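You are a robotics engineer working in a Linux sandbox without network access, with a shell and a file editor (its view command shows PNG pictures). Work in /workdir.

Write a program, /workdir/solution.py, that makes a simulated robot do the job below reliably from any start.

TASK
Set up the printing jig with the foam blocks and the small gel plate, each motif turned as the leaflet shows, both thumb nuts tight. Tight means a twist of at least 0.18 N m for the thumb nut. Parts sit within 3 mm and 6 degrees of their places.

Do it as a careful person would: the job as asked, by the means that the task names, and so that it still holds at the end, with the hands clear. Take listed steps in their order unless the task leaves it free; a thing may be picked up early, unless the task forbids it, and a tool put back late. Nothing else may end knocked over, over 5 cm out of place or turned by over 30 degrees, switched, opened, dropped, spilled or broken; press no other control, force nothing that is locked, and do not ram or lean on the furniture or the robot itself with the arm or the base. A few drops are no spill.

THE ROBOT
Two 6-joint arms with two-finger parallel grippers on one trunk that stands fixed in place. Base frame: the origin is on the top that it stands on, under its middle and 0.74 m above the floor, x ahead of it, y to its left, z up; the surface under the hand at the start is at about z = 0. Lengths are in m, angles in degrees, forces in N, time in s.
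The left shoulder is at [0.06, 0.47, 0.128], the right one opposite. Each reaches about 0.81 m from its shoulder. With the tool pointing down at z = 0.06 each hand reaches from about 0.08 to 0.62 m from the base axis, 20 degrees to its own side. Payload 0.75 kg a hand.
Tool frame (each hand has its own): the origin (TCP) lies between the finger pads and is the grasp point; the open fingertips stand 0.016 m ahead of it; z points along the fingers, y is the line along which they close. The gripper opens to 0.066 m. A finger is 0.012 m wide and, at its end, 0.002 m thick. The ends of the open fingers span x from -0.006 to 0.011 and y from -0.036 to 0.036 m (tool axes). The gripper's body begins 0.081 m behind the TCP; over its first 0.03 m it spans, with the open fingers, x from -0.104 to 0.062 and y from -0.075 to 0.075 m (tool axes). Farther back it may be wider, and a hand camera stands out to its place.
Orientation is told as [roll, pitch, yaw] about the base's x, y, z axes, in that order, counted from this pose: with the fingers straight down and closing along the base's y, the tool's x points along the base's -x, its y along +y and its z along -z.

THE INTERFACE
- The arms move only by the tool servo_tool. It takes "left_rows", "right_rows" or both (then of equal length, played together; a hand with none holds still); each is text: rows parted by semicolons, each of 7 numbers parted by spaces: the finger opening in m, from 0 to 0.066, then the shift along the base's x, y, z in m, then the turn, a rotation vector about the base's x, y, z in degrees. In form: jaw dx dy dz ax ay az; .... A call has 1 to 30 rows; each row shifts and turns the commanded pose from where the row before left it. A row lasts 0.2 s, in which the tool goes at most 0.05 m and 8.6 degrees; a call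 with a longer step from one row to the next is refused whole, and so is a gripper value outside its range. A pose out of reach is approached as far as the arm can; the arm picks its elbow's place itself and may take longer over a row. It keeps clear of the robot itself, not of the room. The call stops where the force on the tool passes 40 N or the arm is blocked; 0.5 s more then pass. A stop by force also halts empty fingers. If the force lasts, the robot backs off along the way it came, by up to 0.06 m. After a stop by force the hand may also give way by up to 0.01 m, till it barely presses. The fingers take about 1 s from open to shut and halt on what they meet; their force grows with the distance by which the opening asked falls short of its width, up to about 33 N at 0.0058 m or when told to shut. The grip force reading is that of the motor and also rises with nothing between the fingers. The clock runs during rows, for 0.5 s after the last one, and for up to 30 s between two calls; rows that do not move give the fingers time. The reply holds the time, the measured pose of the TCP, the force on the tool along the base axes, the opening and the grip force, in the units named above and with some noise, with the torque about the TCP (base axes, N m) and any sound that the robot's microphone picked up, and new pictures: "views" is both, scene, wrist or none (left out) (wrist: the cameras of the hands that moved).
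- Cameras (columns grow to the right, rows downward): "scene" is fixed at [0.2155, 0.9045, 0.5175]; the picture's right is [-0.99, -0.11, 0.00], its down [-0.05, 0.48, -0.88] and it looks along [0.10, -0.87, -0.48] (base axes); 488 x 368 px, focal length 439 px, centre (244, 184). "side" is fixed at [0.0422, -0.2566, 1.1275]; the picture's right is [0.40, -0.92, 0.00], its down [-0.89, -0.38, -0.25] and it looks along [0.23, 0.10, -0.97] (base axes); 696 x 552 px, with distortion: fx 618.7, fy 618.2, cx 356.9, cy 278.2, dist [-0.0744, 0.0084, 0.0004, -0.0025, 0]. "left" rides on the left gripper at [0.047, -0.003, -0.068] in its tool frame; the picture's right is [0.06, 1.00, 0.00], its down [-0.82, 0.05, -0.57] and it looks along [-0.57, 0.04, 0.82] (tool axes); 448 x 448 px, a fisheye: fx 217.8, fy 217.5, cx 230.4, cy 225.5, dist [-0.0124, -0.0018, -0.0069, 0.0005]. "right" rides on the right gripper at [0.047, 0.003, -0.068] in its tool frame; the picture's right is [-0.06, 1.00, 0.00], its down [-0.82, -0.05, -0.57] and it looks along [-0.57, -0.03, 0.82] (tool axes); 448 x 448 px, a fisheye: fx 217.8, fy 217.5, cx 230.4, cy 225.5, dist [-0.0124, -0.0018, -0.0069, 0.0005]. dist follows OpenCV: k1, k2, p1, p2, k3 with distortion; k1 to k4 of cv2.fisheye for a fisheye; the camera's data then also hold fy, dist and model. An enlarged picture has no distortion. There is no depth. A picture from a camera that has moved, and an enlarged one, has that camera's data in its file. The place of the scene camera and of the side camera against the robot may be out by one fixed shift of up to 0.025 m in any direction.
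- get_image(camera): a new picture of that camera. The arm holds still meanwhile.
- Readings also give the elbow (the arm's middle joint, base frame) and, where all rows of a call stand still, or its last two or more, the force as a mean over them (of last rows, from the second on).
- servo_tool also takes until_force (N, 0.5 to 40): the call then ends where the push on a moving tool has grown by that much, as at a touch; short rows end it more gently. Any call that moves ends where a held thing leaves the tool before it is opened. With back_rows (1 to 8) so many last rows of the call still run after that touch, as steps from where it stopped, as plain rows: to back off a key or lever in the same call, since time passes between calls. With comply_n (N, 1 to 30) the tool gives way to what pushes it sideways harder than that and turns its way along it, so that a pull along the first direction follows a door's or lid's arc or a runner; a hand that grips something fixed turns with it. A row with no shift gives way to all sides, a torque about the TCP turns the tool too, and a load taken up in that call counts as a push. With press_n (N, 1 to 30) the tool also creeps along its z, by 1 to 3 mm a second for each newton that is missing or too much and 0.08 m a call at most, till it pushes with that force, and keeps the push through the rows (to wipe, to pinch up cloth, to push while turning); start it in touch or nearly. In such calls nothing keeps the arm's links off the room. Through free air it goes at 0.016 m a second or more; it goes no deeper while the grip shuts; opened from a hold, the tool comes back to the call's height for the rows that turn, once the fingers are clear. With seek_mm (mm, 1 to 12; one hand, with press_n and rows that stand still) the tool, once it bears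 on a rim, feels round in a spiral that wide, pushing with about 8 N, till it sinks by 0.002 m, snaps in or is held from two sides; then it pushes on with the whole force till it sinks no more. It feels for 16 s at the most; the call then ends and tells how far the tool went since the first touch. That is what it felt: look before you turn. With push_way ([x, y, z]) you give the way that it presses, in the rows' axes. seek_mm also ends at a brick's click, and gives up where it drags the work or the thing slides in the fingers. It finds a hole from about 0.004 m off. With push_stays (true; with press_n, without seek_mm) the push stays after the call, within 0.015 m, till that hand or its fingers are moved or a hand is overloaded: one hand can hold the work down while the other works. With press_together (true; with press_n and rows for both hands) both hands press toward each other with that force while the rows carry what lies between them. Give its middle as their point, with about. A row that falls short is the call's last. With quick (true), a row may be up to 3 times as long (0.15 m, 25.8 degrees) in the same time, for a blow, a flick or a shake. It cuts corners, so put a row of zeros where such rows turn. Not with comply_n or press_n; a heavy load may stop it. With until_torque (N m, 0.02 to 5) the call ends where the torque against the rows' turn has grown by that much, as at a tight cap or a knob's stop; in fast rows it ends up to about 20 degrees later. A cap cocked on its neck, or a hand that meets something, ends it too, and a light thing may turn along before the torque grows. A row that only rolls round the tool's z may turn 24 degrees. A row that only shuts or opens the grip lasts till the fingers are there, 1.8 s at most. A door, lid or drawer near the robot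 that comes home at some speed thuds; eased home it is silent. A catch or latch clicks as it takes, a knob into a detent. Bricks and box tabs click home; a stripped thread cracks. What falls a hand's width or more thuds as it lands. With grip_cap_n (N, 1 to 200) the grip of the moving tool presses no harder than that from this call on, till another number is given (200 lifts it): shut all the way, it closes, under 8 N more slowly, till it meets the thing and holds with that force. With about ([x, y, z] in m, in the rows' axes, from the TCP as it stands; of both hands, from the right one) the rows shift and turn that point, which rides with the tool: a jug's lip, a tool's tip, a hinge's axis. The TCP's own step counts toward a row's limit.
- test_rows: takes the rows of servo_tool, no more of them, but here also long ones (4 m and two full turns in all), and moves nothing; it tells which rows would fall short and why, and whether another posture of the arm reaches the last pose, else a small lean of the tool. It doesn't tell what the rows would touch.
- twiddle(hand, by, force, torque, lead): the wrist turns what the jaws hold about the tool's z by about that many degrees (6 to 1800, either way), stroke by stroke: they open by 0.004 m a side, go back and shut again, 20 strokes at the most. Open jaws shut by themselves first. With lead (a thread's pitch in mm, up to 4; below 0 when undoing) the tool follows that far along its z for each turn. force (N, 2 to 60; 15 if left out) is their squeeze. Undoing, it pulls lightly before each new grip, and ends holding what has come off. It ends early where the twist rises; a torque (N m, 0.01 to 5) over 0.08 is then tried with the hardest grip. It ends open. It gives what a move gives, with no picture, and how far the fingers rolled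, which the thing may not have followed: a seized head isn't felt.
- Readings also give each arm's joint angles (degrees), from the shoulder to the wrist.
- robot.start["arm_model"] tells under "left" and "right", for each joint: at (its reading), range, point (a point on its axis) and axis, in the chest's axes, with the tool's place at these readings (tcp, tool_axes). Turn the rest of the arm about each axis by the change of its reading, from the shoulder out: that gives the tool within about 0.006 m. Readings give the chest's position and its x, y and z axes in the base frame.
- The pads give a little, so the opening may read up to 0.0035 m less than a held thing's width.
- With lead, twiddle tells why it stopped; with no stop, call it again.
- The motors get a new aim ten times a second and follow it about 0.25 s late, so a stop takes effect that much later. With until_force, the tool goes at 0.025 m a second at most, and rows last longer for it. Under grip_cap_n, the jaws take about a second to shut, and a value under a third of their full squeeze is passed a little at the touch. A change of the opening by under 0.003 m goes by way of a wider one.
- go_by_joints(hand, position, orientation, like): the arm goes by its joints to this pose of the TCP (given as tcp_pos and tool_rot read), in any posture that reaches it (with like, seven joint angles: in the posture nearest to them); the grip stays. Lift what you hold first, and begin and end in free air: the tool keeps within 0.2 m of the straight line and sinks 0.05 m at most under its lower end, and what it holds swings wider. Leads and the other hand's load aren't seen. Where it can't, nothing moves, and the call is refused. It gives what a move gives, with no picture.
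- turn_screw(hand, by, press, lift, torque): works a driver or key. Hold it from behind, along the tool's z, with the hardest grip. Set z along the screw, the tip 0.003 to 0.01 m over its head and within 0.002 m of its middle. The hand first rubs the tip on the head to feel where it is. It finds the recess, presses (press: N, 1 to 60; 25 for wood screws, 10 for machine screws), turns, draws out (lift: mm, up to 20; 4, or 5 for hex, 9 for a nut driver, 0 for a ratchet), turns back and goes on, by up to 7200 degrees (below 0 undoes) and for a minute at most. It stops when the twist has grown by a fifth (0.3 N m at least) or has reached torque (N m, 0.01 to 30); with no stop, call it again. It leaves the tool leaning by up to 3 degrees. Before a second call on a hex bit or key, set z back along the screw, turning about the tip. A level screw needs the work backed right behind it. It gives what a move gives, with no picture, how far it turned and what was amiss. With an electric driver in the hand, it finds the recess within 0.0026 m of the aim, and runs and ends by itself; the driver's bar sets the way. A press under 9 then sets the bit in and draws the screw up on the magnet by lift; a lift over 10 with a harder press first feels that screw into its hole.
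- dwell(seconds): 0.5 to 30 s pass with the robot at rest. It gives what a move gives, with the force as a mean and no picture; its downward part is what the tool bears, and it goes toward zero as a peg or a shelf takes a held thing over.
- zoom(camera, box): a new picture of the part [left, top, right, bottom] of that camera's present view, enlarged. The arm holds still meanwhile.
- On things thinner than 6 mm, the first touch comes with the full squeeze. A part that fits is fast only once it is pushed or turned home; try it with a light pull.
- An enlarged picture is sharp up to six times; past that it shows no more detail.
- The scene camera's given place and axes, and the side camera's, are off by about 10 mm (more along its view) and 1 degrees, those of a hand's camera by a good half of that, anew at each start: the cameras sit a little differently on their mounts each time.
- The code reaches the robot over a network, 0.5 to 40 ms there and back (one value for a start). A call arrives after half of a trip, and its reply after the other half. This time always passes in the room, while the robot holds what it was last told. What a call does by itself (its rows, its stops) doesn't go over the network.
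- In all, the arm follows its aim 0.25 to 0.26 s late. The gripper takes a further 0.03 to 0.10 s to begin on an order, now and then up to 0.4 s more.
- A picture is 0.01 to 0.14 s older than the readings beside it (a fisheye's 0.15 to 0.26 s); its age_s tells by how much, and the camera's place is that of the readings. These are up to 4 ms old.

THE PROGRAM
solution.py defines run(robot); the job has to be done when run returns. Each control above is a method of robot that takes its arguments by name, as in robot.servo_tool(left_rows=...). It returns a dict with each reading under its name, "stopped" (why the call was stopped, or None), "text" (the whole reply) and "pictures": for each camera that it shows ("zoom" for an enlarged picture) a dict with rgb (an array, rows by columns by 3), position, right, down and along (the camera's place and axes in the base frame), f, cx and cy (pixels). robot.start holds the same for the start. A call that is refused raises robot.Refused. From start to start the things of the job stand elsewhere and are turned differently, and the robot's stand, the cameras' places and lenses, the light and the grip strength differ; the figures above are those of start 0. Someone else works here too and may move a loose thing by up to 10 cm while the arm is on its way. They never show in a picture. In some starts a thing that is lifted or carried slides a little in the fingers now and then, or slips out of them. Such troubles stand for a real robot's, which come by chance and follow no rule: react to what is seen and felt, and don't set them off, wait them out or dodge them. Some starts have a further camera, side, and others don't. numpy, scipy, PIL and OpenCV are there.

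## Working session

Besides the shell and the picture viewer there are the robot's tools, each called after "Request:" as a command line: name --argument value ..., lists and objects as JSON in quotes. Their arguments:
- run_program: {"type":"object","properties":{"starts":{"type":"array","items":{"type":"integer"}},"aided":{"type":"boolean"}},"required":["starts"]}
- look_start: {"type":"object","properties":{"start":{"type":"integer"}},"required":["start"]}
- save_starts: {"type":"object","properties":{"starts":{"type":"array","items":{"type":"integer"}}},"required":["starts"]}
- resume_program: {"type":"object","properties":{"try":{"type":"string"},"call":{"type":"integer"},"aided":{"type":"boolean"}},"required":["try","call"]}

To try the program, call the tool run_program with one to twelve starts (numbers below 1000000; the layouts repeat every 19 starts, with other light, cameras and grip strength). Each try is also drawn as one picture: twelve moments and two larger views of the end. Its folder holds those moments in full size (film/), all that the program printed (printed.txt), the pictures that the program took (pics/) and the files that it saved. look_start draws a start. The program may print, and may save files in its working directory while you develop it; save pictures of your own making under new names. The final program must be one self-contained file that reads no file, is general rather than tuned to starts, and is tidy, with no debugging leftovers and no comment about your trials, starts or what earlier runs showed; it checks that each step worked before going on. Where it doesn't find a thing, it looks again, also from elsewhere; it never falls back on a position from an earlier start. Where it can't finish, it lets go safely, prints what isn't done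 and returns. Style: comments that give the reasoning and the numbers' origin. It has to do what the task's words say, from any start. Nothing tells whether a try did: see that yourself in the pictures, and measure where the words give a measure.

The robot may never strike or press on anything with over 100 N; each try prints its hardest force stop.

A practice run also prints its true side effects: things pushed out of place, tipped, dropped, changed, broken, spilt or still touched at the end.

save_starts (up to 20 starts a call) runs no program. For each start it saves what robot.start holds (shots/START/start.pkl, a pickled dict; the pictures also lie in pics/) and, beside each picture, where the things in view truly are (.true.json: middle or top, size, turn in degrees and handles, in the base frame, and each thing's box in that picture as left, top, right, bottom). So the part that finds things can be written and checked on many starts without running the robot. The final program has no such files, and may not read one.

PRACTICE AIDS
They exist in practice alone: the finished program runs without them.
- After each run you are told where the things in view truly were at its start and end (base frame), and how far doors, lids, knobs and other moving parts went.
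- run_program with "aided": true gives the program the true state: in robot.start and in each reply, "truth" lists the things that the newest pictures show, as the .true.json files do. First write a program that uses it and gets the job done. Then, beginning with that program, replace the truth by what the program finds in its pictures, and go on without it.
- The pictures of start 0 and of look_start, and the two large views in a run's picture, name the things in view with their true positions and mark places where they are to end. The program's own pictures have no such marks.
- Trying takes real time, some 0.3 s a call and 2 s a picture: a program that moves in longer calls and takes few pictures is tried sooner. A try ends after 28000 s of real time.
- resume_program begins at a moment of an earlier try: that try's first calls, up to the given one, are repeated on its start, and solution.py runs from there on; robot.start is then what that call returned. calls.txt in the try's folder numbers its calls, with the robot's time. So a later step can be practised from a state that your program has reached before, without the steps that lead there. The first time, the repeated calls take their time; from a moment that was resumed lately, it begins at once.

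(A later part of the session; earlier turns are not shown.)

Request:
run_program --starts '[152,153,154,155,156,157,158,159,160,161,162,163]'

```text
start 152: the program ran to its end; ended at 1268 s after 674 calls; force stops 0; side effects: none; picture: runs/066_start152/film.png
truly, at the start (base frame, m): printing jig middle [0.3, -0.103, 0.025], turned -177.0 degrees; pink heart block middle [0.427, 0.321, 0.017], turned -86.0 degrees; green tree block middle [0.175, 0.126, 0.013], turned -61.0 degrees; yellow house block middle [0.466, 0.013, 0.017], turned -150.0 degrees; blue fish block middle [0.51, 0.285, 0.017], turned 111.0 degrees; purple moon block middle [0.24, 0.208, 0.017], turned -34.0 degrees; orange boat block middle [0.4, 0.162, 0.017], turned -149.0 degrees; black lock bar middle [0.279, 0.354, 0.016], turned 100.0 degrees; small gel plate middle [0.358, 0.436, 0.015], turned -78.0 degrees; red paper frame middle [0.28, -0.363, 0.025], turned -175.0 degrees; thumb nut middle [0.502, -0.53, 0.012], turned 6.0 degrees; thumb nut middle [0.505, -0.304, 0.014], turned 75.0 degrees; white work board middle [0.473, -0.048, 0.007], turned -90.0 degrees; leaflet middle [0.622, -0.048, 0.139], turned -90.0 degrees
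truly, at the end (base frame, m): printing jig middle [0.301, -0.103, 0.025], turned -177.0 degrees; pink heart block middle [0.36, -0.13, 0.029], turned -177.0 degrees; green tree block middle [0.32, -0.132, 0.029], turned -177.0 degrees; yellow house block middle [0.358, -0.09, 0.029], turned -177.0 degrees; blue fish block middle [0.319, -0.092, 0.029], turned -177.0 degrees; purple moon block middle [0.356, -0.05, 0.029], turned -177.0 degrees; orange boat block middle [0.317, -0.051, 0.029], turned -177.0 degrees; black lock bar middle [0.387, -0.087, 0.028], turned -178.0 degrees; small gel plate middle [0.242, -0.095, 0.029], turned -177.0 degrees; red paper frame middle [0.301, -0.103, 0.041], turned -178.0 degrees; thumb nut middle [0.384, -0.171, 0.044], turned -66.0 degrees; thumb nut middle [0.224, -0.179, 0.044], turned 31.0 degrees; folded teal t-shirt middle [0.292, 0.686, 0.03], turned -89.0 degrees; folded teal t-shirt middle [0.298, 0.692, 0.01], turned -91.0 degrees; pink t-shirt middle [0.509, 0.702, 0.033]

start 153: the program ran to its end; ended at 1072 s after 597 calls; force stops 0; side effects: none; picture: runs/066_start153/film.png
truly, at the start (base frame, m): printing jig middle [0.314, 0.002, 0.025], turned -90.0 degrees; pink heart block middle [0.232, 0.377, 0.017], turned 7.0 degrees; green tree block middle [0.436, 0.361, 0.017], turned -131.0 degrees; yellow house block middle [0.397, 0.277, 0.017], turned -166.0 degrees; blue fish block middle [0.161, 0.12, 0.017], turned -59.0 degrees; purple moon block middle [0.391, 0.198, 0.017], turned -91.0 degrees; orange boat block middle [0.304, 0.16, 0.017], turned 177.0 degrees; black lock bar middle [0.157, 0.273, 0.016], turned 50.0 degrees; small gel plate middle [0.266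, 0.508, 0.015], turned -161.0 degrees; red paper frame middle [0.289, -0.318, 0.025], turned 171.0 degrees; thumb nut middle [0.173, -0.162, 0.014], turned 127.0 degrees; thumb nut middle [0.285, -0.506, 0.008], turned 9.0 degrees; white work board middle [0.423, 0.002, 0.007], turned -90.0 degrees; leaflet middle [0.572, 0.002, 0.139], turned -90.0 degrees
truly, at the end (base frame, m): printing jig middle [0.315, 0.001, 0.025], turned -90.0 degrees; pink heart block middle [0.345, 0.059, 0.029], turned -90.0 degrees; green tree block middle [0.345, 0.019, 0.029], turned -90.0 degrees; yellow house block middle [0.305, 0.059, 0.029], turned -90.0 degrees; blue fish block middle [0.305, 0.02, 0.029], turned -90.0 degrees; purple moon block middle [0.266, 0.059, 0.029], turned -90.0 degrees; orange boat block middle [0.265, 0.02, 0.029], turned -90.0 degrees; black lock bar middle [0.305, 0.087, 0.028], turned -90.0 degrees; small gel plate middle [0.304, -0.057, 0.029], turned 90.0 degrees; red paper frame middle [0.316, 0.002, 0.041], turned -90.0 degrees; thumb nut middle [0.387, -0.079, 0.044], turned -51.0 degrees; thumb nut middle [0.387, 0.081, 0.044], turned -81.0 degrees; folded teal t-shirt middle [0.242, 0.736, 0.03], turned -89.0 degrees; folded teal t-shirt middle [0.248, 0.741, 0.01], turned -91.0 degrees; pink t-shirt middle [0.459, 0.752, 0.033]

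start 154: the program ran to its end; ended at 1640 s after 917 calls; force stops 0; side effects: none; picture: runs/066_start154/film.png
truly, at the start (base frame, m): printing jig middle [0.346, -0.046, 0.025], turned -175.0 degrees; pink heart block middle [0.239, 0.282, 0.017], turned 115.0 degrees; green tree block middle [0.389, 0.333, 0.017], turned -148.0 degrees; yellow house block middle [0.511, 0.365, 0.017], turned 170.0 degrees; blue fish block middle [0.286, 0.167, 0.017], turned 151.0 degrees; purple moon block middle [0.319, 0.327, 0.017], turned -40.0 degrees; orange boat block middle [0.2, 0.171, 0.017], turned -106.0 degrees; black lock bar middle [0.41, 0.4, 0.016], turned -73.0 degrees; small gel plate middle [0.329, 0.48, 0.015], turned -86.0 degrees; red paper frame middle [0.318, -0.272, 0.023], turned 6.0 degrees; thumb nut middle [0.243, -0.415, 0.014], turned 119.0 degrees; thumb nut middle [0.511, -0.509, 0.008], turned 131.0 degrees; white work board middle [0.473, 0.002, 0.007], turned -90.0 degrees; leaflet middle [0.622, 0.002, 0.139], turned -90.0 degrees
truly, at the end (base frame, m): printing jig middle [0.348, -0.043, 0.025], turned -175.0 degrees; pink heart block middle [0.408, -0.068, 0.029], turned -175.0 degrees; green tree block middle [0.369, -0.071, 0.029], turned -175.0 degrees; yellow house block middle [0.405, -0.028, 0.029], turned -175.0 degrees; blue fish block middle [0.365, -0.032, 0.029], turned -175.0 degrees; purple moon block middle [0.402, 0.012, 0.029], turned -175.0 degrees; orange boat block middle [0.362, 0.008, 0.029], turned -175.0 degrees; black lock bar middle [0.434, -0.026, 0.028], turned -175.0 degrees; small gel plate middle [0.289, -0.037, 0.029], turned -175.0 degrees; red paper frame middle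 [0.349, -0.042, 0.041], turned -175.0 degrees; thumb nut middle [0.274, -0.122, 0.044], turned 15.0 degrees; thumb nut middle [0.434, -0.109, 0.044], turned 72.0 degrees; folded teal t-shirt middle [0.292, 0.736, 0.03], turned -89.0 degrees

start 155: the program ran to its end; ended at 1370 s after 808 calls; force stops 0; side effects: none; picture: runs/066_start155/film.png
truly, at the start (base frame, m): printing jig middle [0.379, -0.059, 0.025], turned -13.0 degrees; pink heart block middle [0.244, 0.132, 0.017], turned 87.0 degrees; green tree block middle [0.441, 0.14, 0.017], turned -76.0 degrees; yellow house block middle [0.504, 0.318, 0.017], turned -114.0 degrees; blue fish block middle [0.278, 0.303, 0.017], turned 138.0 degrees; purple moon block middle [0.316, 0.222, 0.017], turned 106.0 degrees; orange boat block middle [0.31, 0.146, 0.017], turned -158.0 degrees; black lock bar middle [0.377, 0.472, 0.01], turned 41.0 degrees; small gel plate middle [0.395, 0.343, 0.017], turned -113.0 degrees; red paper frame middle [0.384, -0.31, 0.027], turned -90.0 degrees; thumb nut middle [0.552, -0.289, 0.014], turned -5.0 degrees; thumb nut middle [0.308, -0.522, 0.008], turned 179.0 degrees; white work board middle [0.473, -0.048, 0.007], turned -90.0 degrees; leaflet middle [0.622, -0.048, 0.139], turned -90.0 degrees
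truly, at the end (base frame, m): printing jig middle [0.378, -0.059, 0.025], turned -13.0 degrees; pink heart block middle [0.329, -0.017, 0.029], turned -13.0 degrees; green tree block middle [0.367, -0.026, 0.029], turned -13.0 degrees; yellow house block middle [0.319, -0.056, 0.029], turned -13.0 degrees; blue fish block middle [0.358, -0.065, 0.029], turned -13.0 degrees; purple moon block middle [0.31, -0.096, 0.029], turned -13.0 degrees; orange boat block middle [0.349, -0.104, 0.029], turned -13.0 degrees; black lock bar middle [0.292, -0.051, 0.028], turned -13.0 degrees; small gel plate middle [0.432, -0.083, 0.029], turned -13.0 degrees; red paper frame middle [0.377, -0.058, 0.041], turned -13.0 degrees; thumb nut middle [0.472, -0.007, 0.044], turned 28.0 degrees; thumb nut middle [0.317, 0.029, 0.044], turned 11.0 degrees; folded teal t-shirt middle [0.292, 0.686, 0.03], turned -89.0 degrees; folded teal t-shirt middle [0.298, 0.691, 0.01], turned -91.0 degrees; pink t-shirt middle [0.509, 0.702, 0.033]

start 156: the program ran to its end; ended at 1274 s after 689 calls; force stops 0; side effects: none; picture: runs/066_start156/film.png
truly, at the start (base frame, m): printing jig middle [0.234, -0.045, 0.025], turned 80.0 degrees; pink heart block middle [0.077, 0.088, 0.011], turned -120.0 degrees; green tree block middle [0.291, 0.19, 0.017], turned 72.0 degrees; yellow house block middle [0.486, 0.285, 0.017], turned 136.0 degrees; blue fish block middle [0.387, -0.147, 0.017], turned -162.0 degrees; purple moon block middle [0.248, 0.256, 0.017], turned -83.0 degrees; orange boat block middle [0.478, 0.039, 0.017], turned 16.0 degrees; black lock bar middle [0.375, 0.381, 0.016], turned 58.0 degrees; small gel plate middle [0.383, 0.29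, 0.017], turned -87.0 degrees; red paper frame middle [0.288, -0.319, 0.027], turned -87.0 degrees; thumb nut middle [0.448, -0.468, 0.014], turned -40.0 degrees; thumb nut middle [0.505, -0.43, 0.014], turned -14.0 degrees; white work board middle [0.473, -0.048, 0.007], turned -90.0 degrees; leaflet middle [0.622, -0.048, 0.139], turned -90.0 degrees
truly, at the end (base frame, m): printing jig middle [0.208, -0.073, 0.025], turned 82.0 degrees; pink heart block middle [0.172, -0.126, 0.029], turned 82.0 degrees; green tree block middle [0.177, -0.087, 0.029], turned 82.0 degrees; yellow house block middle [0.211, -0.132, 0.029], turned 82.0 degrees; blue fish block middle [0.216, -0.092, 0.029], turned 82.0 degrees; purple moon block middle [0.251, -0.137, 0.029], turned 82.0 degrees; orange boat block middle [0.255, -0.098, 0.029], turned 82.0 degrees; black lock bar middle [0.207, -0.16, 0.028], turned 82.0 degrees; small gel plate middle [0.227, -0.016, 0.029], turned -98.0 degrees; red paper frame middle [0.209, -0.072, 0.041], turned 82.0 degrees; thumb nut middle [0.148, 0.017, 0.044], turned 174.0 degrees; thumb nut middle [0.126, -0.142, 0.044], turned -162.0 degrees; folded teal t-shirt middle [0.292, 0.686, 0.03], turned -89.0 degrees; folded teal t-shirt middle [0.298, 0.691, 0.01], turned -91.0 degrees; pink t-shirt middle [0.509, 0.702, 0.033]

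start 157: the program ran to its end; ended at 1188 s after 677 calls; force stops 0; side effects: none; picture: runs/066_start157/film.png
truly, at the start (base frame, m): printing jig middle [0.364, -0.048, 0.025], turned -90.0 degrees; pink heart block middle [0.355, 0.484, 0.011], turned 107.0 degrees; green tree block middle [0.222, 0.059, 0.017], turned -144.0 degrees; yellow house block middle [0.275, 0.244, 0.017], turned 175.0 degrees; blue fish block middle [0.496, 0.216, 0.017], turned 160.0 degrees; purple moon block middle [0.419, 0.174, 0.017], turned 143.0 degrees; orange boat block middle [0.51, 0.315, 0.017], turned -128.0 degrees; black lock bar middle [0.383, 0.367, 0.016], turned -93.0 degrees; small gel plate middle [0.383, 0.29, 0.017], turned -87.0 degrees; red paper frame middle [0.249, -0.306, 0.023], turned 109.0 degrees; thumb nut middle [0.492, -0.269, 0.014], turned -56.0 degrees; thumb nut middle [0.359, -0.501, 0.014], turned 160.0 degrees; white work board middle [0.473, -0.048, 0.007], turned -90.0 degrees; leaflet middle [0.622, -0.048, 0.139], turned -90.0 degrees
truly, at the end (base frame, m): printing jig middle [0.364, -0.052, 0.025], turned -92.0 degrees; pink heart block middle [0.395, 0.004, 0.029], turned -92.0 degrees; green tree block middle [0.394, -0.035, 0.029], turned -92.0 degrees; yellow house block middle [0.356, 0.006, 0.029], turned -92.0 degrees; blue fish block middle [0.354, -0.034, 0.029], turned -92.0 degrees; purple moon block middle [0.316, 0.007, 0.029], turned -92.0 degrees; orange boat block middle [0.315, -0.032, 0.029], turned -92.0 degrees; black lock bar middle [0.357, 0.034, 0.028], turned 87.0 degrees; small gel plate middle [0.35, -0.11, 0.029], turned 88.0 degrees; red paper frame middle [0.365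, -0.052, 0.041], turned -92.0 degrees; thumb nut middle [0.432, -0.135, 0.044], turned 29.0 degrees; thumb nut middle [0.439, 0.025, 0.044], turned 139.0 degrees; folded teal t-shirt middle [0.292, 0.686, 0.03], turned -89.0 degrees; pink t-shirt middle [0.509, 0.702, 0.033]

start 158: the program ran to its end; ended at 1195 s after 677 calls; force stops 0; side effects: none; picture: runs/066_start158/film.png
truly, at the start (base frame, m): printing jig middle [0.364, -0.048, 0.025], turned -90.0 degrees; pink heart block middle [0.42, 0.463, 0.011], turned -64.0 degrees; green tree block middle [0.321, 0.276, 0.017], turned 178.0 degrees; yellow house block middle [0.241, 0.274, 0.017], turned 31.0 degrees; blue fish block middle [0.218, 0.029, 0.017], turned 28.0 degrees; purple moon block middle [0.223, 0.185, 0.017], turned -115.0 degrees; orange boat block middle [0.365, 0.199, 0.017], turned -72.0 degrees; black lock bar middle [0.275, 0.379, 0.016], turned -111.0 degrees; small gel plate middle [0.514, 0.307, 0.017], turned -71.0 degrees; red paper frame middle [0.384, -0.31, 0.027], turned -90.0 degrees; thumb nut middle [0.515, -0.468, 0.014], turned 144.0 degrees; thumb nut middle [0.276, -0.449, 0.014], turned -122.0 degrees; white work board middle [0.473, -0.048, 0.007], turned -90.0 degrees; leaflet middle [0.622, -0.048, 0.139], turned -90.0 degrees
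truly, at the end (base frame, m): printing jig middle [0.365, -0.049, 0.025], turned -91.0 degrees; pink heart block middle [0.395, 0.009, 0.029], turned -91.0 degrees; green tree block middle [0.394, -0.031, 0.029], turned -91.0 degrees; yellow house block middle [0.355, 0.009, 0.029], turned -91.0 degrees; blue fish block middle [0.355, -0.03, 0.029], turned -91.0 degrees; purple moon block middle [0.315, 0.01, 0.029], turned -91.0 degrees; orange boat block middle [0.315, -0.03, 0.029], turned -91.0 degrees; black lock bar middle [0.355, 0.037, 0.028], turned 89.0 degrees; small gel plate middle [0.353, -0.107, 0.029], turned 89.0 degrees; red paper frame middle [0.366, -0.048, 0.041], turned -91.0 degrees; thumb nut middle [0.437, 0.03, 0.044], turned 125.0 degrees; thumb nut middle [0.436, -0.13, 0.044], turned 63.0 degrees; folded teal t-shirt middle [0.292, 0.686, 0.03], turned -89.0 degrees; folded teal t-shirt middle [0.298, 0.692, 0.01], turned -91.0 degrees; pink t-shirt middle [0.509, 0.702, 0.033]

start 159: the program ran to its end; ended at 1241 s after 695 calls; force stops 0; side effects: none; picture: runs/066_start159/film.png
truly, at the start (base frame, m): printing jig middle [0.336, -0.048, 0.025], turned -78.0 degrees; pink heart block middle [0.254, 0.275, 0.017], turned 14.0 degrees; green tree block middle [0.418, 0.127, 0.017], turned -82.0 degrees; yellow house block middle [0.474, 0.479, 0.011], turned 80.0 degrees; blue fish block middle [0.32, 0.31, 0.017], turned -52.0 degrees; purple moon block middle [0.204, 0.14, 0.017], turned -146.0 degrees; orange boat block middle [0.508, 0.205, 0.017], turned -141.0 degrees; black lock bar middle [0.321, 0.219, 0.016], turned 87.0 degrees; small gel plate middle [0.504, 0.354, 0.017], turned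 -165.0 degrees; red paper frame middle [0.353, -0.326, 0.023], turned -170.0 degrees; thumb nut middle [0.501, -0.549, 0.008], turned -26.0 degrees; thumb nut middle [0.516, -0.458, 0.014], turned -28.0 degrees; white work board middle [0.473, -0.048, 0.007], turned -90.0 degrees; leaflet middle [0.622, -0.048, 0.139], turned -90.0 degrees
truly, at the end (base frame, m): printing jig middle [0.337, -0.049, 0.025], turned -79.0 degrees; pink heart block middle [0.354, 0.014, 0.029], turned -79.0 degrees; green tree block middle [0.362, -0.025, 0.029], turned -79.0 degrees; yellow house block middle [0.316, 0.006, 0.029], turned -79.0 degrees; blue fish block middle [0.323, -0.033, 0.029], turned -79.0 degrees; purple moon block middle [0.275, -0.002, 0.029], turned -79.0 degrees; orange boat block middle [0.283, -0.041, 0.029], turned -79.0 degrees; black lock bar middle [0.31, 0.034, 0.028], turned -79.0 degrees; small gel plate middle [0.338, -0.108, 0.029], turned 101.0 degrees; red paper frame middle [0.338, -0.048, 0.041], turned -79.0 degrees; thumb nut middle [0.392, 0.044, 0.044], turned -168.0 degrees; thumb nut middle [0.423, -0.113, 0.044], turned 40.0 degrees; folded teal t-shirt middle [0.292, 0.686, 0.03], turned -89.0 degrees; folded teal t-shirt middle [0.298, 0.692, 0.01], turned -91.0 degrees; pink t-shirt middle [0.509, 0.702, 0.033]

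start 160: the program ran to its end; ended at 1123 s after 634 calls; force stops 0; side effects: none; picture: runs/066_start160/film.png
truly, at the start (base frame, m): printing jig middle [0.288, -0.058, 0.025], turned 98.0 degrees; pink heart block middle [0.511, 0.289, 0.017], turned 113.0 degrees; green tree block middle [0.207, 0.227, 0.017], turned 97.0 degrees; yellow house block middle [0.413, 0.194, 0.017], turned -143.0 degrees; blue fish block middle [0.321, 0.217, 0.017], turned -93.0 degrees; purple moon block middle [0.242, 0.291, 0.017], turned 173.0 degrees; orange boat block middle [0.442, -0.104, 0.017], turned -6.0 degrees; black lock bar middle [0.268, 0.423, 0.015], turned 115.0 degrees; small gel plate middle [0.457, 0.367, 0.017], turned 78.0 degrees; red paper frame middle [0.384, -0.31, 0.027], turned -90.0 degrees; thumb nut middle [0.249, -0.276, 0.014], turned -26.0 degrees; thumb nut middle [0.448, -0.451, 0.014], turned -22.0 degrees; white work board middle [0.473, -0.048, 0.007], turned -90.0 degrees; leaflet middle [0.622, -0.048, 0.139], turned -90.0 degrees
truly, at the end (base frame, m): printing jig middle [0.289, -0.056, 0.025], turned 98.0 degrees; pink heart block middle [0.268, -0.117, 0.029], turned 98.0 degrees; green tree block middle [0.263, -0.078, 0.029], turned 98.0 degrees; yellow house block middle [0.309, -0.112, 0.029], turned 98.0 degrees; blue fish block middle [0.302, -0.073, 0.029], turned 98.0 degrees; purple moon block middle [0.348, -0.107, 0.029], turned 98.0 degrees; orange boat block middle [0.343, -0.067, 0.029], turned 98.0 degrees; black lock bar middle [0.311, -0.139, 0.028], turned 98.0 degrees; small gel plate middle [0.292, 0.003, 0.029], turned 98.0 degrees; red paper frame middle [0.29,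 -0.055, 0.041], turned 98.0 degrees; thumb nut middle [0.229, -0.145, 0.044], turned 154.0 degrees; thumb nut middle [0.207, 0.013, 0.044], turned 179.0 degrees; pink t-shirt middle [0.509, 0.702, 0.033]

start 161: the program ran to its end; ended at 1327 s after 675 calls; force stops 0; side effects: none; picture: runs/066_start161/film.png
truly, at the start (base frame, m): printing jig middle [0.211, -0.068, 0.025], turned -17.0 degrees; pink heart block middle [0.426, 0.073, 0.017], turned -166.0 degrees; green tree block middle [0.165, 0.123, 0.011], turned -83.0 degrees; yellow house block middle [0.308, 0.165, 0.017], turned 144.0 degrees; blue fish block middle [0.486, 0.358, 0.017], turned -14.0 degrees; purple moon block middle [0.279, 0.376, 0.017], turned 71.0 degrees; orange boat block middle [0.542, 0.208, 0.017], turned 31.0 degrees; black lock bar middle [0.478, 0.461, 0.01], turned 86.0 degrees; small gel plate middle [0.383, 0.332, 0.017], turned -71.0 degrees; red paper frame middle [0.384, -0.31, 0.027], turned -90.0 degrees; thumb nut middle [0.426, -0.161, 0.014], turned -150.0 degrees; thumb nut middle [0.305, -0.457, 0.014], turned 87.0 degrees; white work board middle [0.473, -0.048, 0.007], turned -90.0 degrees; leaflet middle [0.622, -0.048, 0.139], turned -90.0 degrees
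truly, at the end (base frame, m): printing jig middle [0.21, -0.068, 0.025], turned -16.0 degrees; pink heart block middle [0.163, -0.024, 0.029], turned -16.0 degrees; green tree block middle [0.201, -0.035, 0.029], turned -16.0 degrees; yellow house block middle [0.151, -0.063, 0.029], turned -16.0 degrees; blue fish block middle [0.19, -0.073, 0.029], turned -16.0 degrees; purple moon block middle [0.14, -0.101, 0.029], turned -16.0 degrees; orange boat block middle [0.178, -0.112, 0.029], turned -16.0 degrees; black lock bar middle [0.124, -0.053, 0.028], turned -16.0 degrees; small gel plate middle [0.263, -0.096, 0.029], turned 164.0 degrees; red paper frame middle [0.211, -0.068, 0.041], turned -16.0 degrees; thumb nut middle [0.307, -0.022, 0.044], turned -22.0 degrees; thumb nut middle [0.153, 0.023, 0.044], turned -179.0 degrees; folded teal t-shirt middle [0.292, 0.686, 0.03], turned -89.0 degrees

start 162: the program ran to its end; ended at 1242 s after 694 calls; force stops 0; side effects: none; picture: runs/066_start162/film.png
truly, at the start (base frame, m): printing jig middle [0.364, -0.048, 0.025], turned -90.0 degrees; pink heart block middle [0.381, 0.379, 0.017], turned 114.0 degrees; green tree block middle [0.31, 0.191, 0.017], turned -148.0 degrees; yellow house block middle [0.208, -0.007, 0.017], turned 146.0 degrees; blue fish block middle [0.484, 0.325, 0.017], turned 27.0 degrees; purple moon block middle [0.294, 0.392, 0.017], turned 15.0 degrees; orange boat block middle [0.512, 0.202, 0.017], turned 163.0 degrees; black lock bar middle [0.236, 0.27, 0.016], turned -153.0 degrees; small gel plate middle [0.383, 0.29, 0.017], turned -87.0 degrees; red paper frame middle [0.34, -0.527, 0.018], turned -18.0 degrees; thumb nut middle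 [0.222, -0.366, 0.014], turned 89.0 degrees; thumb nut middle [0.235, -0.295, 0.014], turned 40.0 degrees; white work board middle [0.473, -0.048, 0.007], turned -90.0 degrees; leaflet middle [0.622, -0.048, 0.139], turned -90.0 degrees
truly, at the end (base frame, m): printing jig middle [0.367, -0.05, 0.025], turned -91.0 degrees; pink heart block middle [0.397, 0.008, 0.029], turned -91.0 degrees; green tree block middle [0.396, -0.032, 0.029], turned -91.0 degrees; yellow house block middle [0.357, 0.008, 0.029], turned -91.0 degrees; blue fish block middle [0.357, -0.032, 0.029], turned -91.0 degrees; purple moon block middle [0.316, 0.009, 0.029], turned -91.0 degrees; orange boat block middle [0.316, -0.031, 0.029], turned -91.0 degrees; black lock bar middle [0.357, 0.036, 0.028], turned 89.0 degrees; small gel plate middle [0.355, -0.108, 0.029], turned 89.0 degrees; red paper frame middle [0.367, -0.05, 0.041], turned -90.0 degrees; thumb nut middle [0.438, -0.131, 0.044], turned 62.0 degrees; thumb nut middle [0.439, 0.029, 0.044], turned 26.0 degrees; folded teal t-shirt middle [0.292, 0.686, 0.03], turned -89.0 degrees; folded teal t-shirt middle [0.298, 0.692, 0.01], turned -91.0 degrees; pink t-shirt middle [0.509, 0.702, 0.033]

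start 163: the program ran to its end; ended at 1113 s after 623 calls; force stops 0; side effects: none; picture: runs/066_start163/film.png
truly, at the start (base frame, m): printing jig middle [0.293, -0.067, 0.025], turned -1.0 degrees; pink heart block middle [0.328, 0.262, 0.017], turned -126.0 degrees; green tree block middle [0.261, 0.308, 0.017], turned 33.0 degrees; yellow house block middle [0.522, 0.319, 0.017], turned 59.0 degrees; blue fish block middle [0.463, 0.127, 0.017], turned 3.0 degrees; purple moon block middle [0.444, 0.433, 0.014], turned 73.0 degrees; orange boat block middle [0.453, -0.107, 0.017], turned 56.0 degrees; black lock bar middle [0.249, 0.165, 0.016], turned 125.0 degrees; small gel plate middle [0.324, 0.074, 0.017], turned -85.0 degrees; red paper frame middle [0.384, -0.31, 0.027], turned -90.0 degrees; thumb nut middle [0.274, -0.449, 0.014], turned -16.0 degrees; thumb nut middle [0.486, -0.557, 0.008], turned -44.0 degrees; white work board middle [0.473, -0.048, 0.007], turned -90.0 degrees; leaflet middle [0.622, -0.048, 0.139], turned -90.0 degrees
truly, at the end (base frame, m): printing jig middle [0.294, -0.068, 0.025], turned -1.0 degrees; pink heart block middle [0.237, -0.037, 0.029], turned -1.0 degrees; green tree block middle [0.276, -0.038, 0.029], turned -1.0 degrees; yellow house block middle [0.235, -0.078, 0.029], turned -2.0 degrees; blue fish block middle [0.275, -0.078, 0.029], turned -2.0 degrees; purple moon block middle [0.235, -0.118, 0.029], turned -1.0 degrees; orange boat block middle [0.274, -0.119, 0.029], turned -1.0 degrees; black lock bar middle [0.208, -0.077, 0.028], turned 179.0 degrees; small gel plate middle [0.352, -0.081, 0.029], turned 179.0 degrees; red paper frame middle [0.295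, -0.067, 0.041], turned -1.0 degrees; thumb nut middle [0.375, 0.002, 0.044], turned -49.0 degrees; thumb nut middle [0.215, 0.006, 0.044], turned 56.0 degrees; folded teal t-shirt middle [0.292, 0.686, 0.03], turned -89.0 degrees; folded teal t-shirt middle [0.298, 0.692, 0.01], turned -91.0 degrees; pink t-shirt middle [0.509, 0.702, 0.033]
```

```bash
cd /workdir; for d in runs/066_start*; do echo $d $(wc -c < $d/printed.txt) $(grep -c get_image $d/calls.txt); done; cat dev/r16.py; n=$(grep -c get_image runs/066_start156/calls.txt); python3 dev/r16.py 066_start156 20 $n 130
```

```text
runs/066_start152 0 94
runs/066_start153 0 78
runs/066_start154 0 118
runs/066_start155 0 96
runs/066_start156 0 98
runs/066_start157 0 88
runs/066_start158 0 87
runs/066_start159 0 92
runs/066_start160 0 85
runs/066_start161 0 110
runs/066_start162 0 89
runs/066_start163 0 78
import glob,os,sys,cv2,numpy as np
run=sys.argv[1]
F=sorted(f for f in glob.glob(f'/workdir/runs/{run}/pics/*.png') if not os.path.basename(f).startswith('000'))
F.sort(key=lambda f:int(os.path.basename(f).split('_')[0]))
C=[l.split()[:2] for l in open(f'/workdir/runs/{run}/calls.txt') if 'get_image' in l]
a,b=int(sys.argv[2]),int(sys.argv[3]); w=int(sys.argv[4]); n=1560//w
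ims=[]
for k,(f,c) in list(enumerate(zip(F,C)))[a:b]:
    im=cv2.resize(cv2.imread(f)[:340,30:420],(w,w*340//390),interpolation=cv2.INTER_AREA); cv2.putText(im,f'{k} c{c[0]} {float(c[1]):.0f}s {os.path.basename(f).split("_")[1][0]}',(2,11),0,.38,(0,255,255)); ims.append(im)
ims+=[ims[0]*0]*(-len(ims)%n)
cv2.imwrite('/workdir/dev/s.png',np.vstack([np.hstack(ims[i:i+n]) for i in range(0,len(ims),n)])); print(len(F))
98
```

View /workdir/dev/s.png

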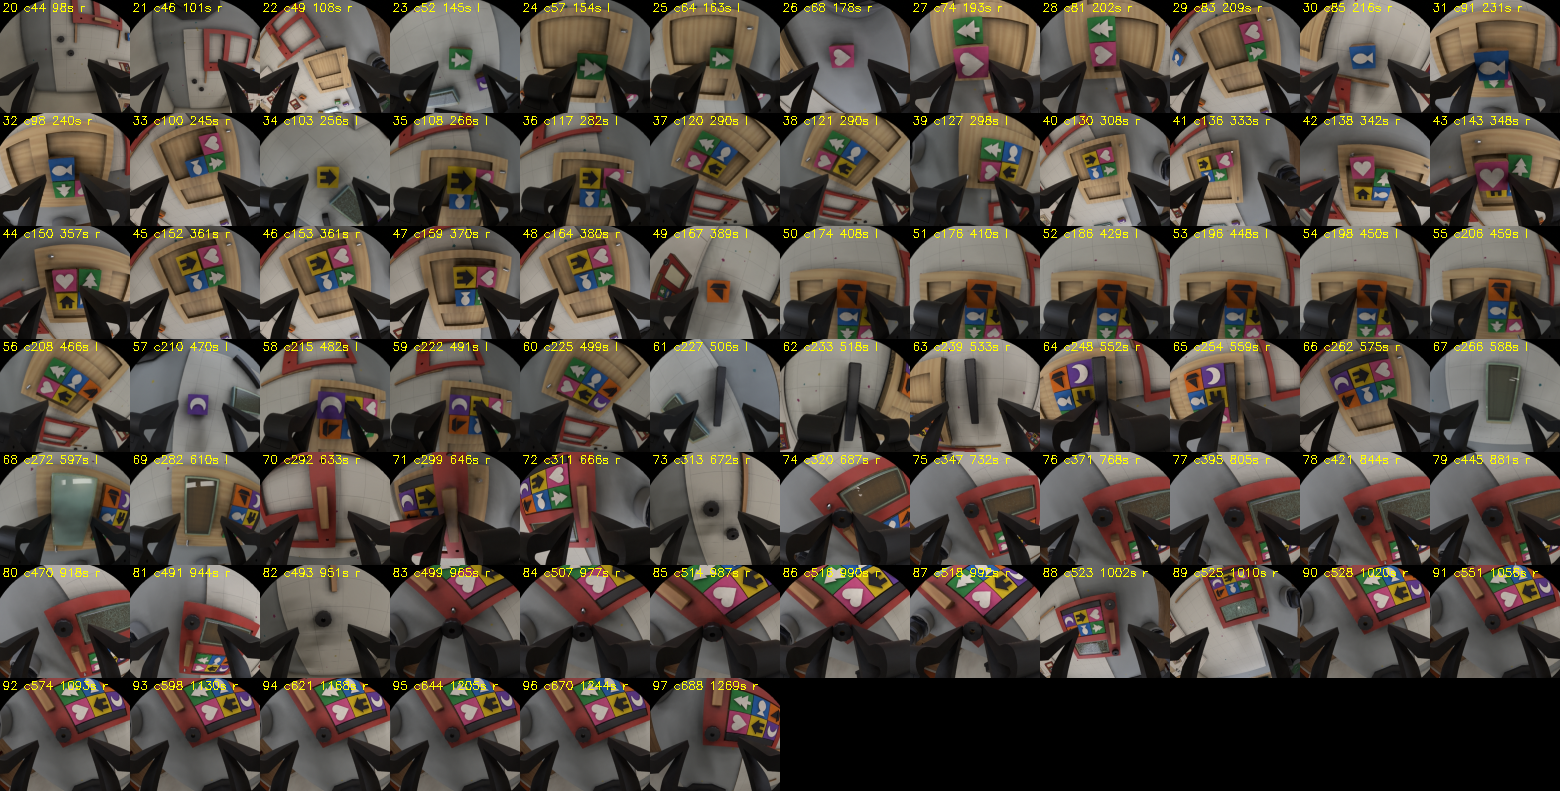

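View /workdir/runs/066_start156/film.png

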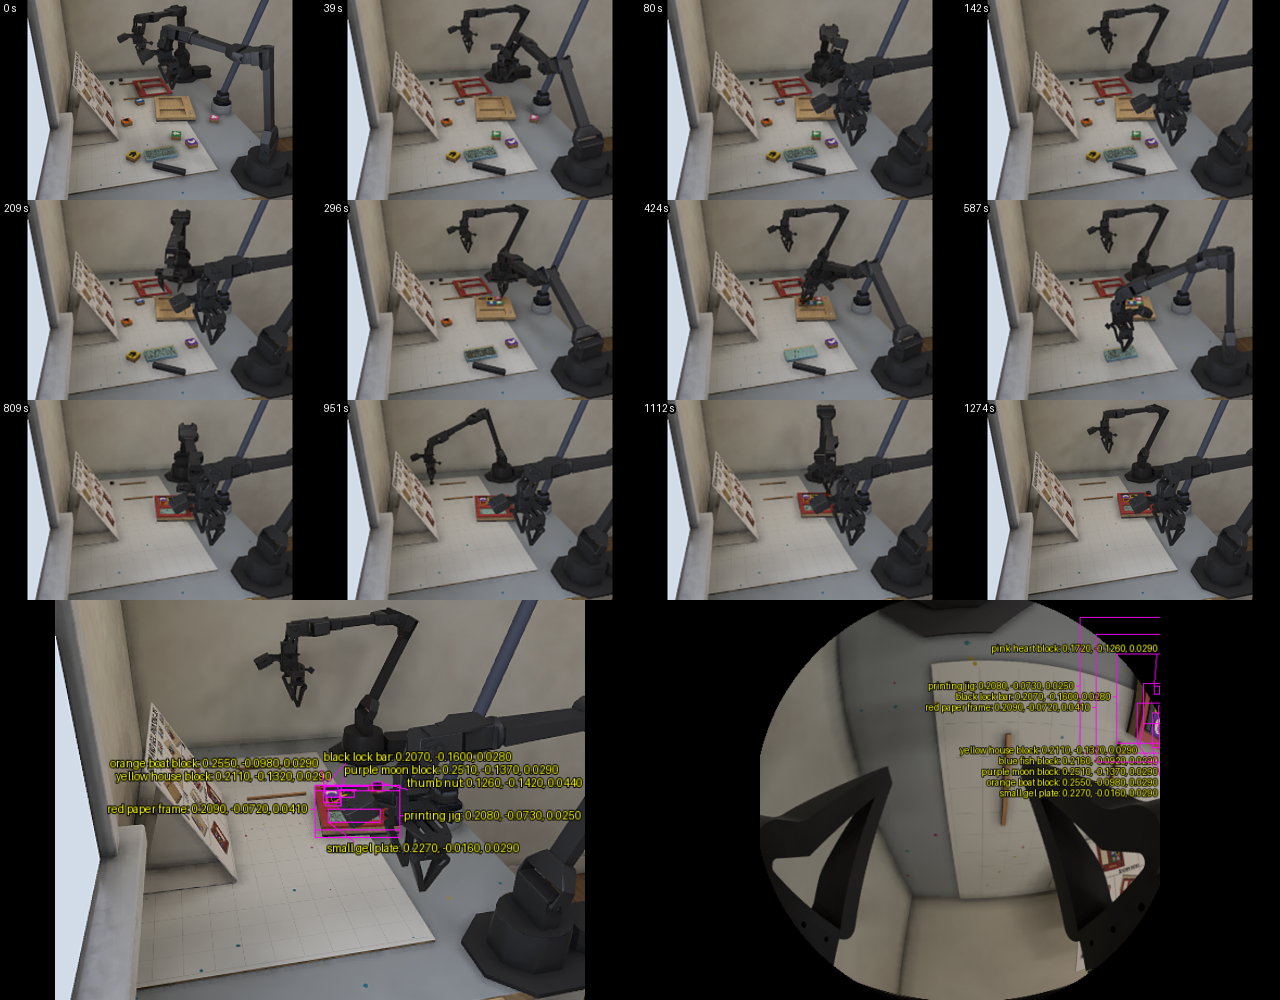

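```bash
cd /workdir && python3 dev/r16.py 066_start161 23 110 120; cp dev/s.png dev/s2.png; python3 dev/r16.py 066_start154 23 118 120; sed -n 56,82p src/75_fitting.py; sed -n 267,301p src/70_moves.py; grep -n "def wiggle" -A14 src/*.py | cut -c20-; grep -n "def travel" -A40 src/70_moves.py | grep -v DBG
```

```text
110
118

    def find_jig(self, arm, view):
        """Take the jig's pose from this picture, or else from higher up. Tells whether hand and jig are as they were."""
        scene, jig, before = self.scene, self.scene.jig, self.scene.jig.T
        scene.put(jig, flat(*before[:2, 3], JIG_Z, yaw_of(before)))
        if scene.locate(view, jig, spread(0.7, 1, 2.5, 1.5)):
            return np.linalg.norm((jig.T - before)[:2, 3]) < 8 * MM
        for _ in range(2):
            self.lift(arm, 60 * MM)
            if scene.locate(arm.look(), jig):
                return False
        self.free_hand()
        self.seek(jig, jig.T[:2, 3])
        raise Setback('the jig was not where it had been')

    def poke(self, *points):
        """Lead the end of the shut fingers down to the first point and on through the others, and up again.

        The points are in the jig's frame and may lie within what is touched. Returns where the end got to."""
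        jig, options = self.scene.jig.T, []
        for arm in self.arms:
            for turn in range(0, 360, 90):
                for pitch in (0, -12, 12, -25, 25):
                    R = jig[:3, :3] @ rz(turn * DEG) @ DOWN @ ry(pitch * DEG)
                    poses = [pose(R, p - R @ TIP) for p in apply(jig, points)]
                    poses = [arm.over(poses[0], 34 * MM)] + poses
                    if all(map(arm.reaches, poses)) and self.scene.arm_room(arm, poses[0], 0) > 0:
    def free_hand(self):
        """After a setback: put down what the hand still holds, or find what it has lost."""
        grasp = self.held
        if grasp is None:
            return
        arm, part = grasp.arm, grasp.part
        arm.grip(0)
        if arm.width < grasp.width - 6 * MM:
            near, part.T, self.held = arm.tool[:2, 3], None, None
            self.seek(part, near)
            return
        if part.name in NUTS and self.scene.floating(part, grasp.carried()) < 4 * MM:
            return self.let_go(arm, grasp.width + 12 * MM)  # if the thread has it, it would drag the jig along
        spots = (T for spot in free_spots(self.scene, part, arm.tool[:2, 3]) for T in spins(part, spot))
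        for spot in islice((T for T in spots if grasp.leaving(T) < 10), 0, 60, 20):
            with suppress(Setback):
                return self.set_down(spot)
            if not self.held or arm.width < grasp.width - 6 * MM:
                return self.free_hand()
        self.set_down(self.source)

    def finish(self):
        """Leave the hands empty and out of the way."""
        with suppress(Setback):
            self.free_hand()
        if self.held:  # there is no better place for it: lower it onto whatever is below
            arm, part = self.held.arm, self.held.part
            with suppress(Setback):
                while self.scene.room(apply(self.held.carried(), part.hull), part) > 3 * MM:
                    before = arm.tool[2, 3]
                    arm.go(raised(arm.tool, -5 * MM), free=False)
                    if before - arm.tool[2, 3] < MM:
                        break
            self.let_go(arm, OPEN)
        self.use(None)
09:    def wiggle(self, T, radius):
10-        """Rub the held part round its pose T in a circle, rocking it about the vertical, so that it finds its way in."""
11-        circle = [flat(radius * np.cos(a), radius * np.sin(a), 0, 0.4 * DEG * radius / MM * np.sin(2 * a))
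12-                  for a in np.arange(0, 361, 30) * DEG]
13-        self.held.arm.follow([T @ step @ self.held.G for step in circle + [np.eye(4)]], free=False)
14-
15-    def held_height(self):
16-        return self.misplacement(self.held.part, self.held.carried())[5]
17-
18-    def take_aim(self, step):
19-        """Bring the held part to this step from its seat, and see there how it sits and where the jig stands."""
20-        grasp, arm, part = self.held, self.held.arm, self.held.part
21-        for _ in range(3):
22-            self.travel(arm, self.seat(part) @ step @ grasp.G)
23-            view = arm.look()
50:    def travel(self, arm, goal, jaw=None):
51-        start, best, pace = arm.tool, (-np.inf, None), (30 if self.held else 42) * MM
52-        # No way has more room than tall things leave at its ends.
53-        ample = min(11 * MM, *(self.room_at(arm, raised(T, 0.07), jaw) for T in (start, goal))) - MM
54-        least = min(4 * MM, self.room_at(arm, start, jaw), max(0, self.room_at(arm, goal, jaw))) - MM
55-        for stops in self.routes(arm, start, goal):
56-            ways = [arm.way(A, B, pace) for A, B in zip([start] + stops, stops + [goal])]
57-            if None not in ways:
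58-                room = min(self.room_at(arm, T, jaw) for T in stops[:1] + sum(ways[1:-1], []))
59-                best = max(best, (room, stops), key=lambda b: b[0])
60-                if room > max(ample, least):
61-                    break
62-        if best[0] < least:
63-            raise Setback(f'the {arm.hand} arm has no clear way to {np.round(goal[:3, 3], 3)}')
64-        arm.go(*best[1], goal, jaw=jaw, pace=pace)
65-
66-    def look_at(self, arm, point, distance, roll=0, lean=0, tilt=0):
67-        for T in arm.vantages(np.array(point), distance, roll, lean, tilt):
68-            if self.room_at(arm, T) > 15 * MM:
69-                self.use(arm)
70-                self.travel(arm, T, OPEN)
71-                return arm.look()
72-        raise Setback(f'the {arm.hand} camera cannot get over {np.round(point, 2)}')
73-
74-    def calibrate(self):
75-        """Measure each camera's place, its white and its arm's joint errors; this also finds the jig.
76-
77-        Returns the pictures of the jig and those of the table."""
78-        jig, sightings, shots = self.scene.jig, [], ([], [])
79-        for arm in self.arms:
80-            picture = self.robot.start['pictures'][arm.hand]
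81-            arm.white = board_colour(arm.view(picture))
82-            for x, y in SURVEY[arm.hand][:4]:
83-                if arm.find_mount(picture) > 0.7:
84-                    break
85-                with suppress(Setback):  # something dark was behind the fingers
86-                    self.look_at(arm, (x, y, 0), 0.2)
87-                    picture = arm.picture
88-        mounts = {arm: arm.mount for arm in self.arms}
89-        for arm in self.arms:
90-            good, places = 0, cycle((MIDDLE, MIDDLE) + SURVEY[arm.hand])
```

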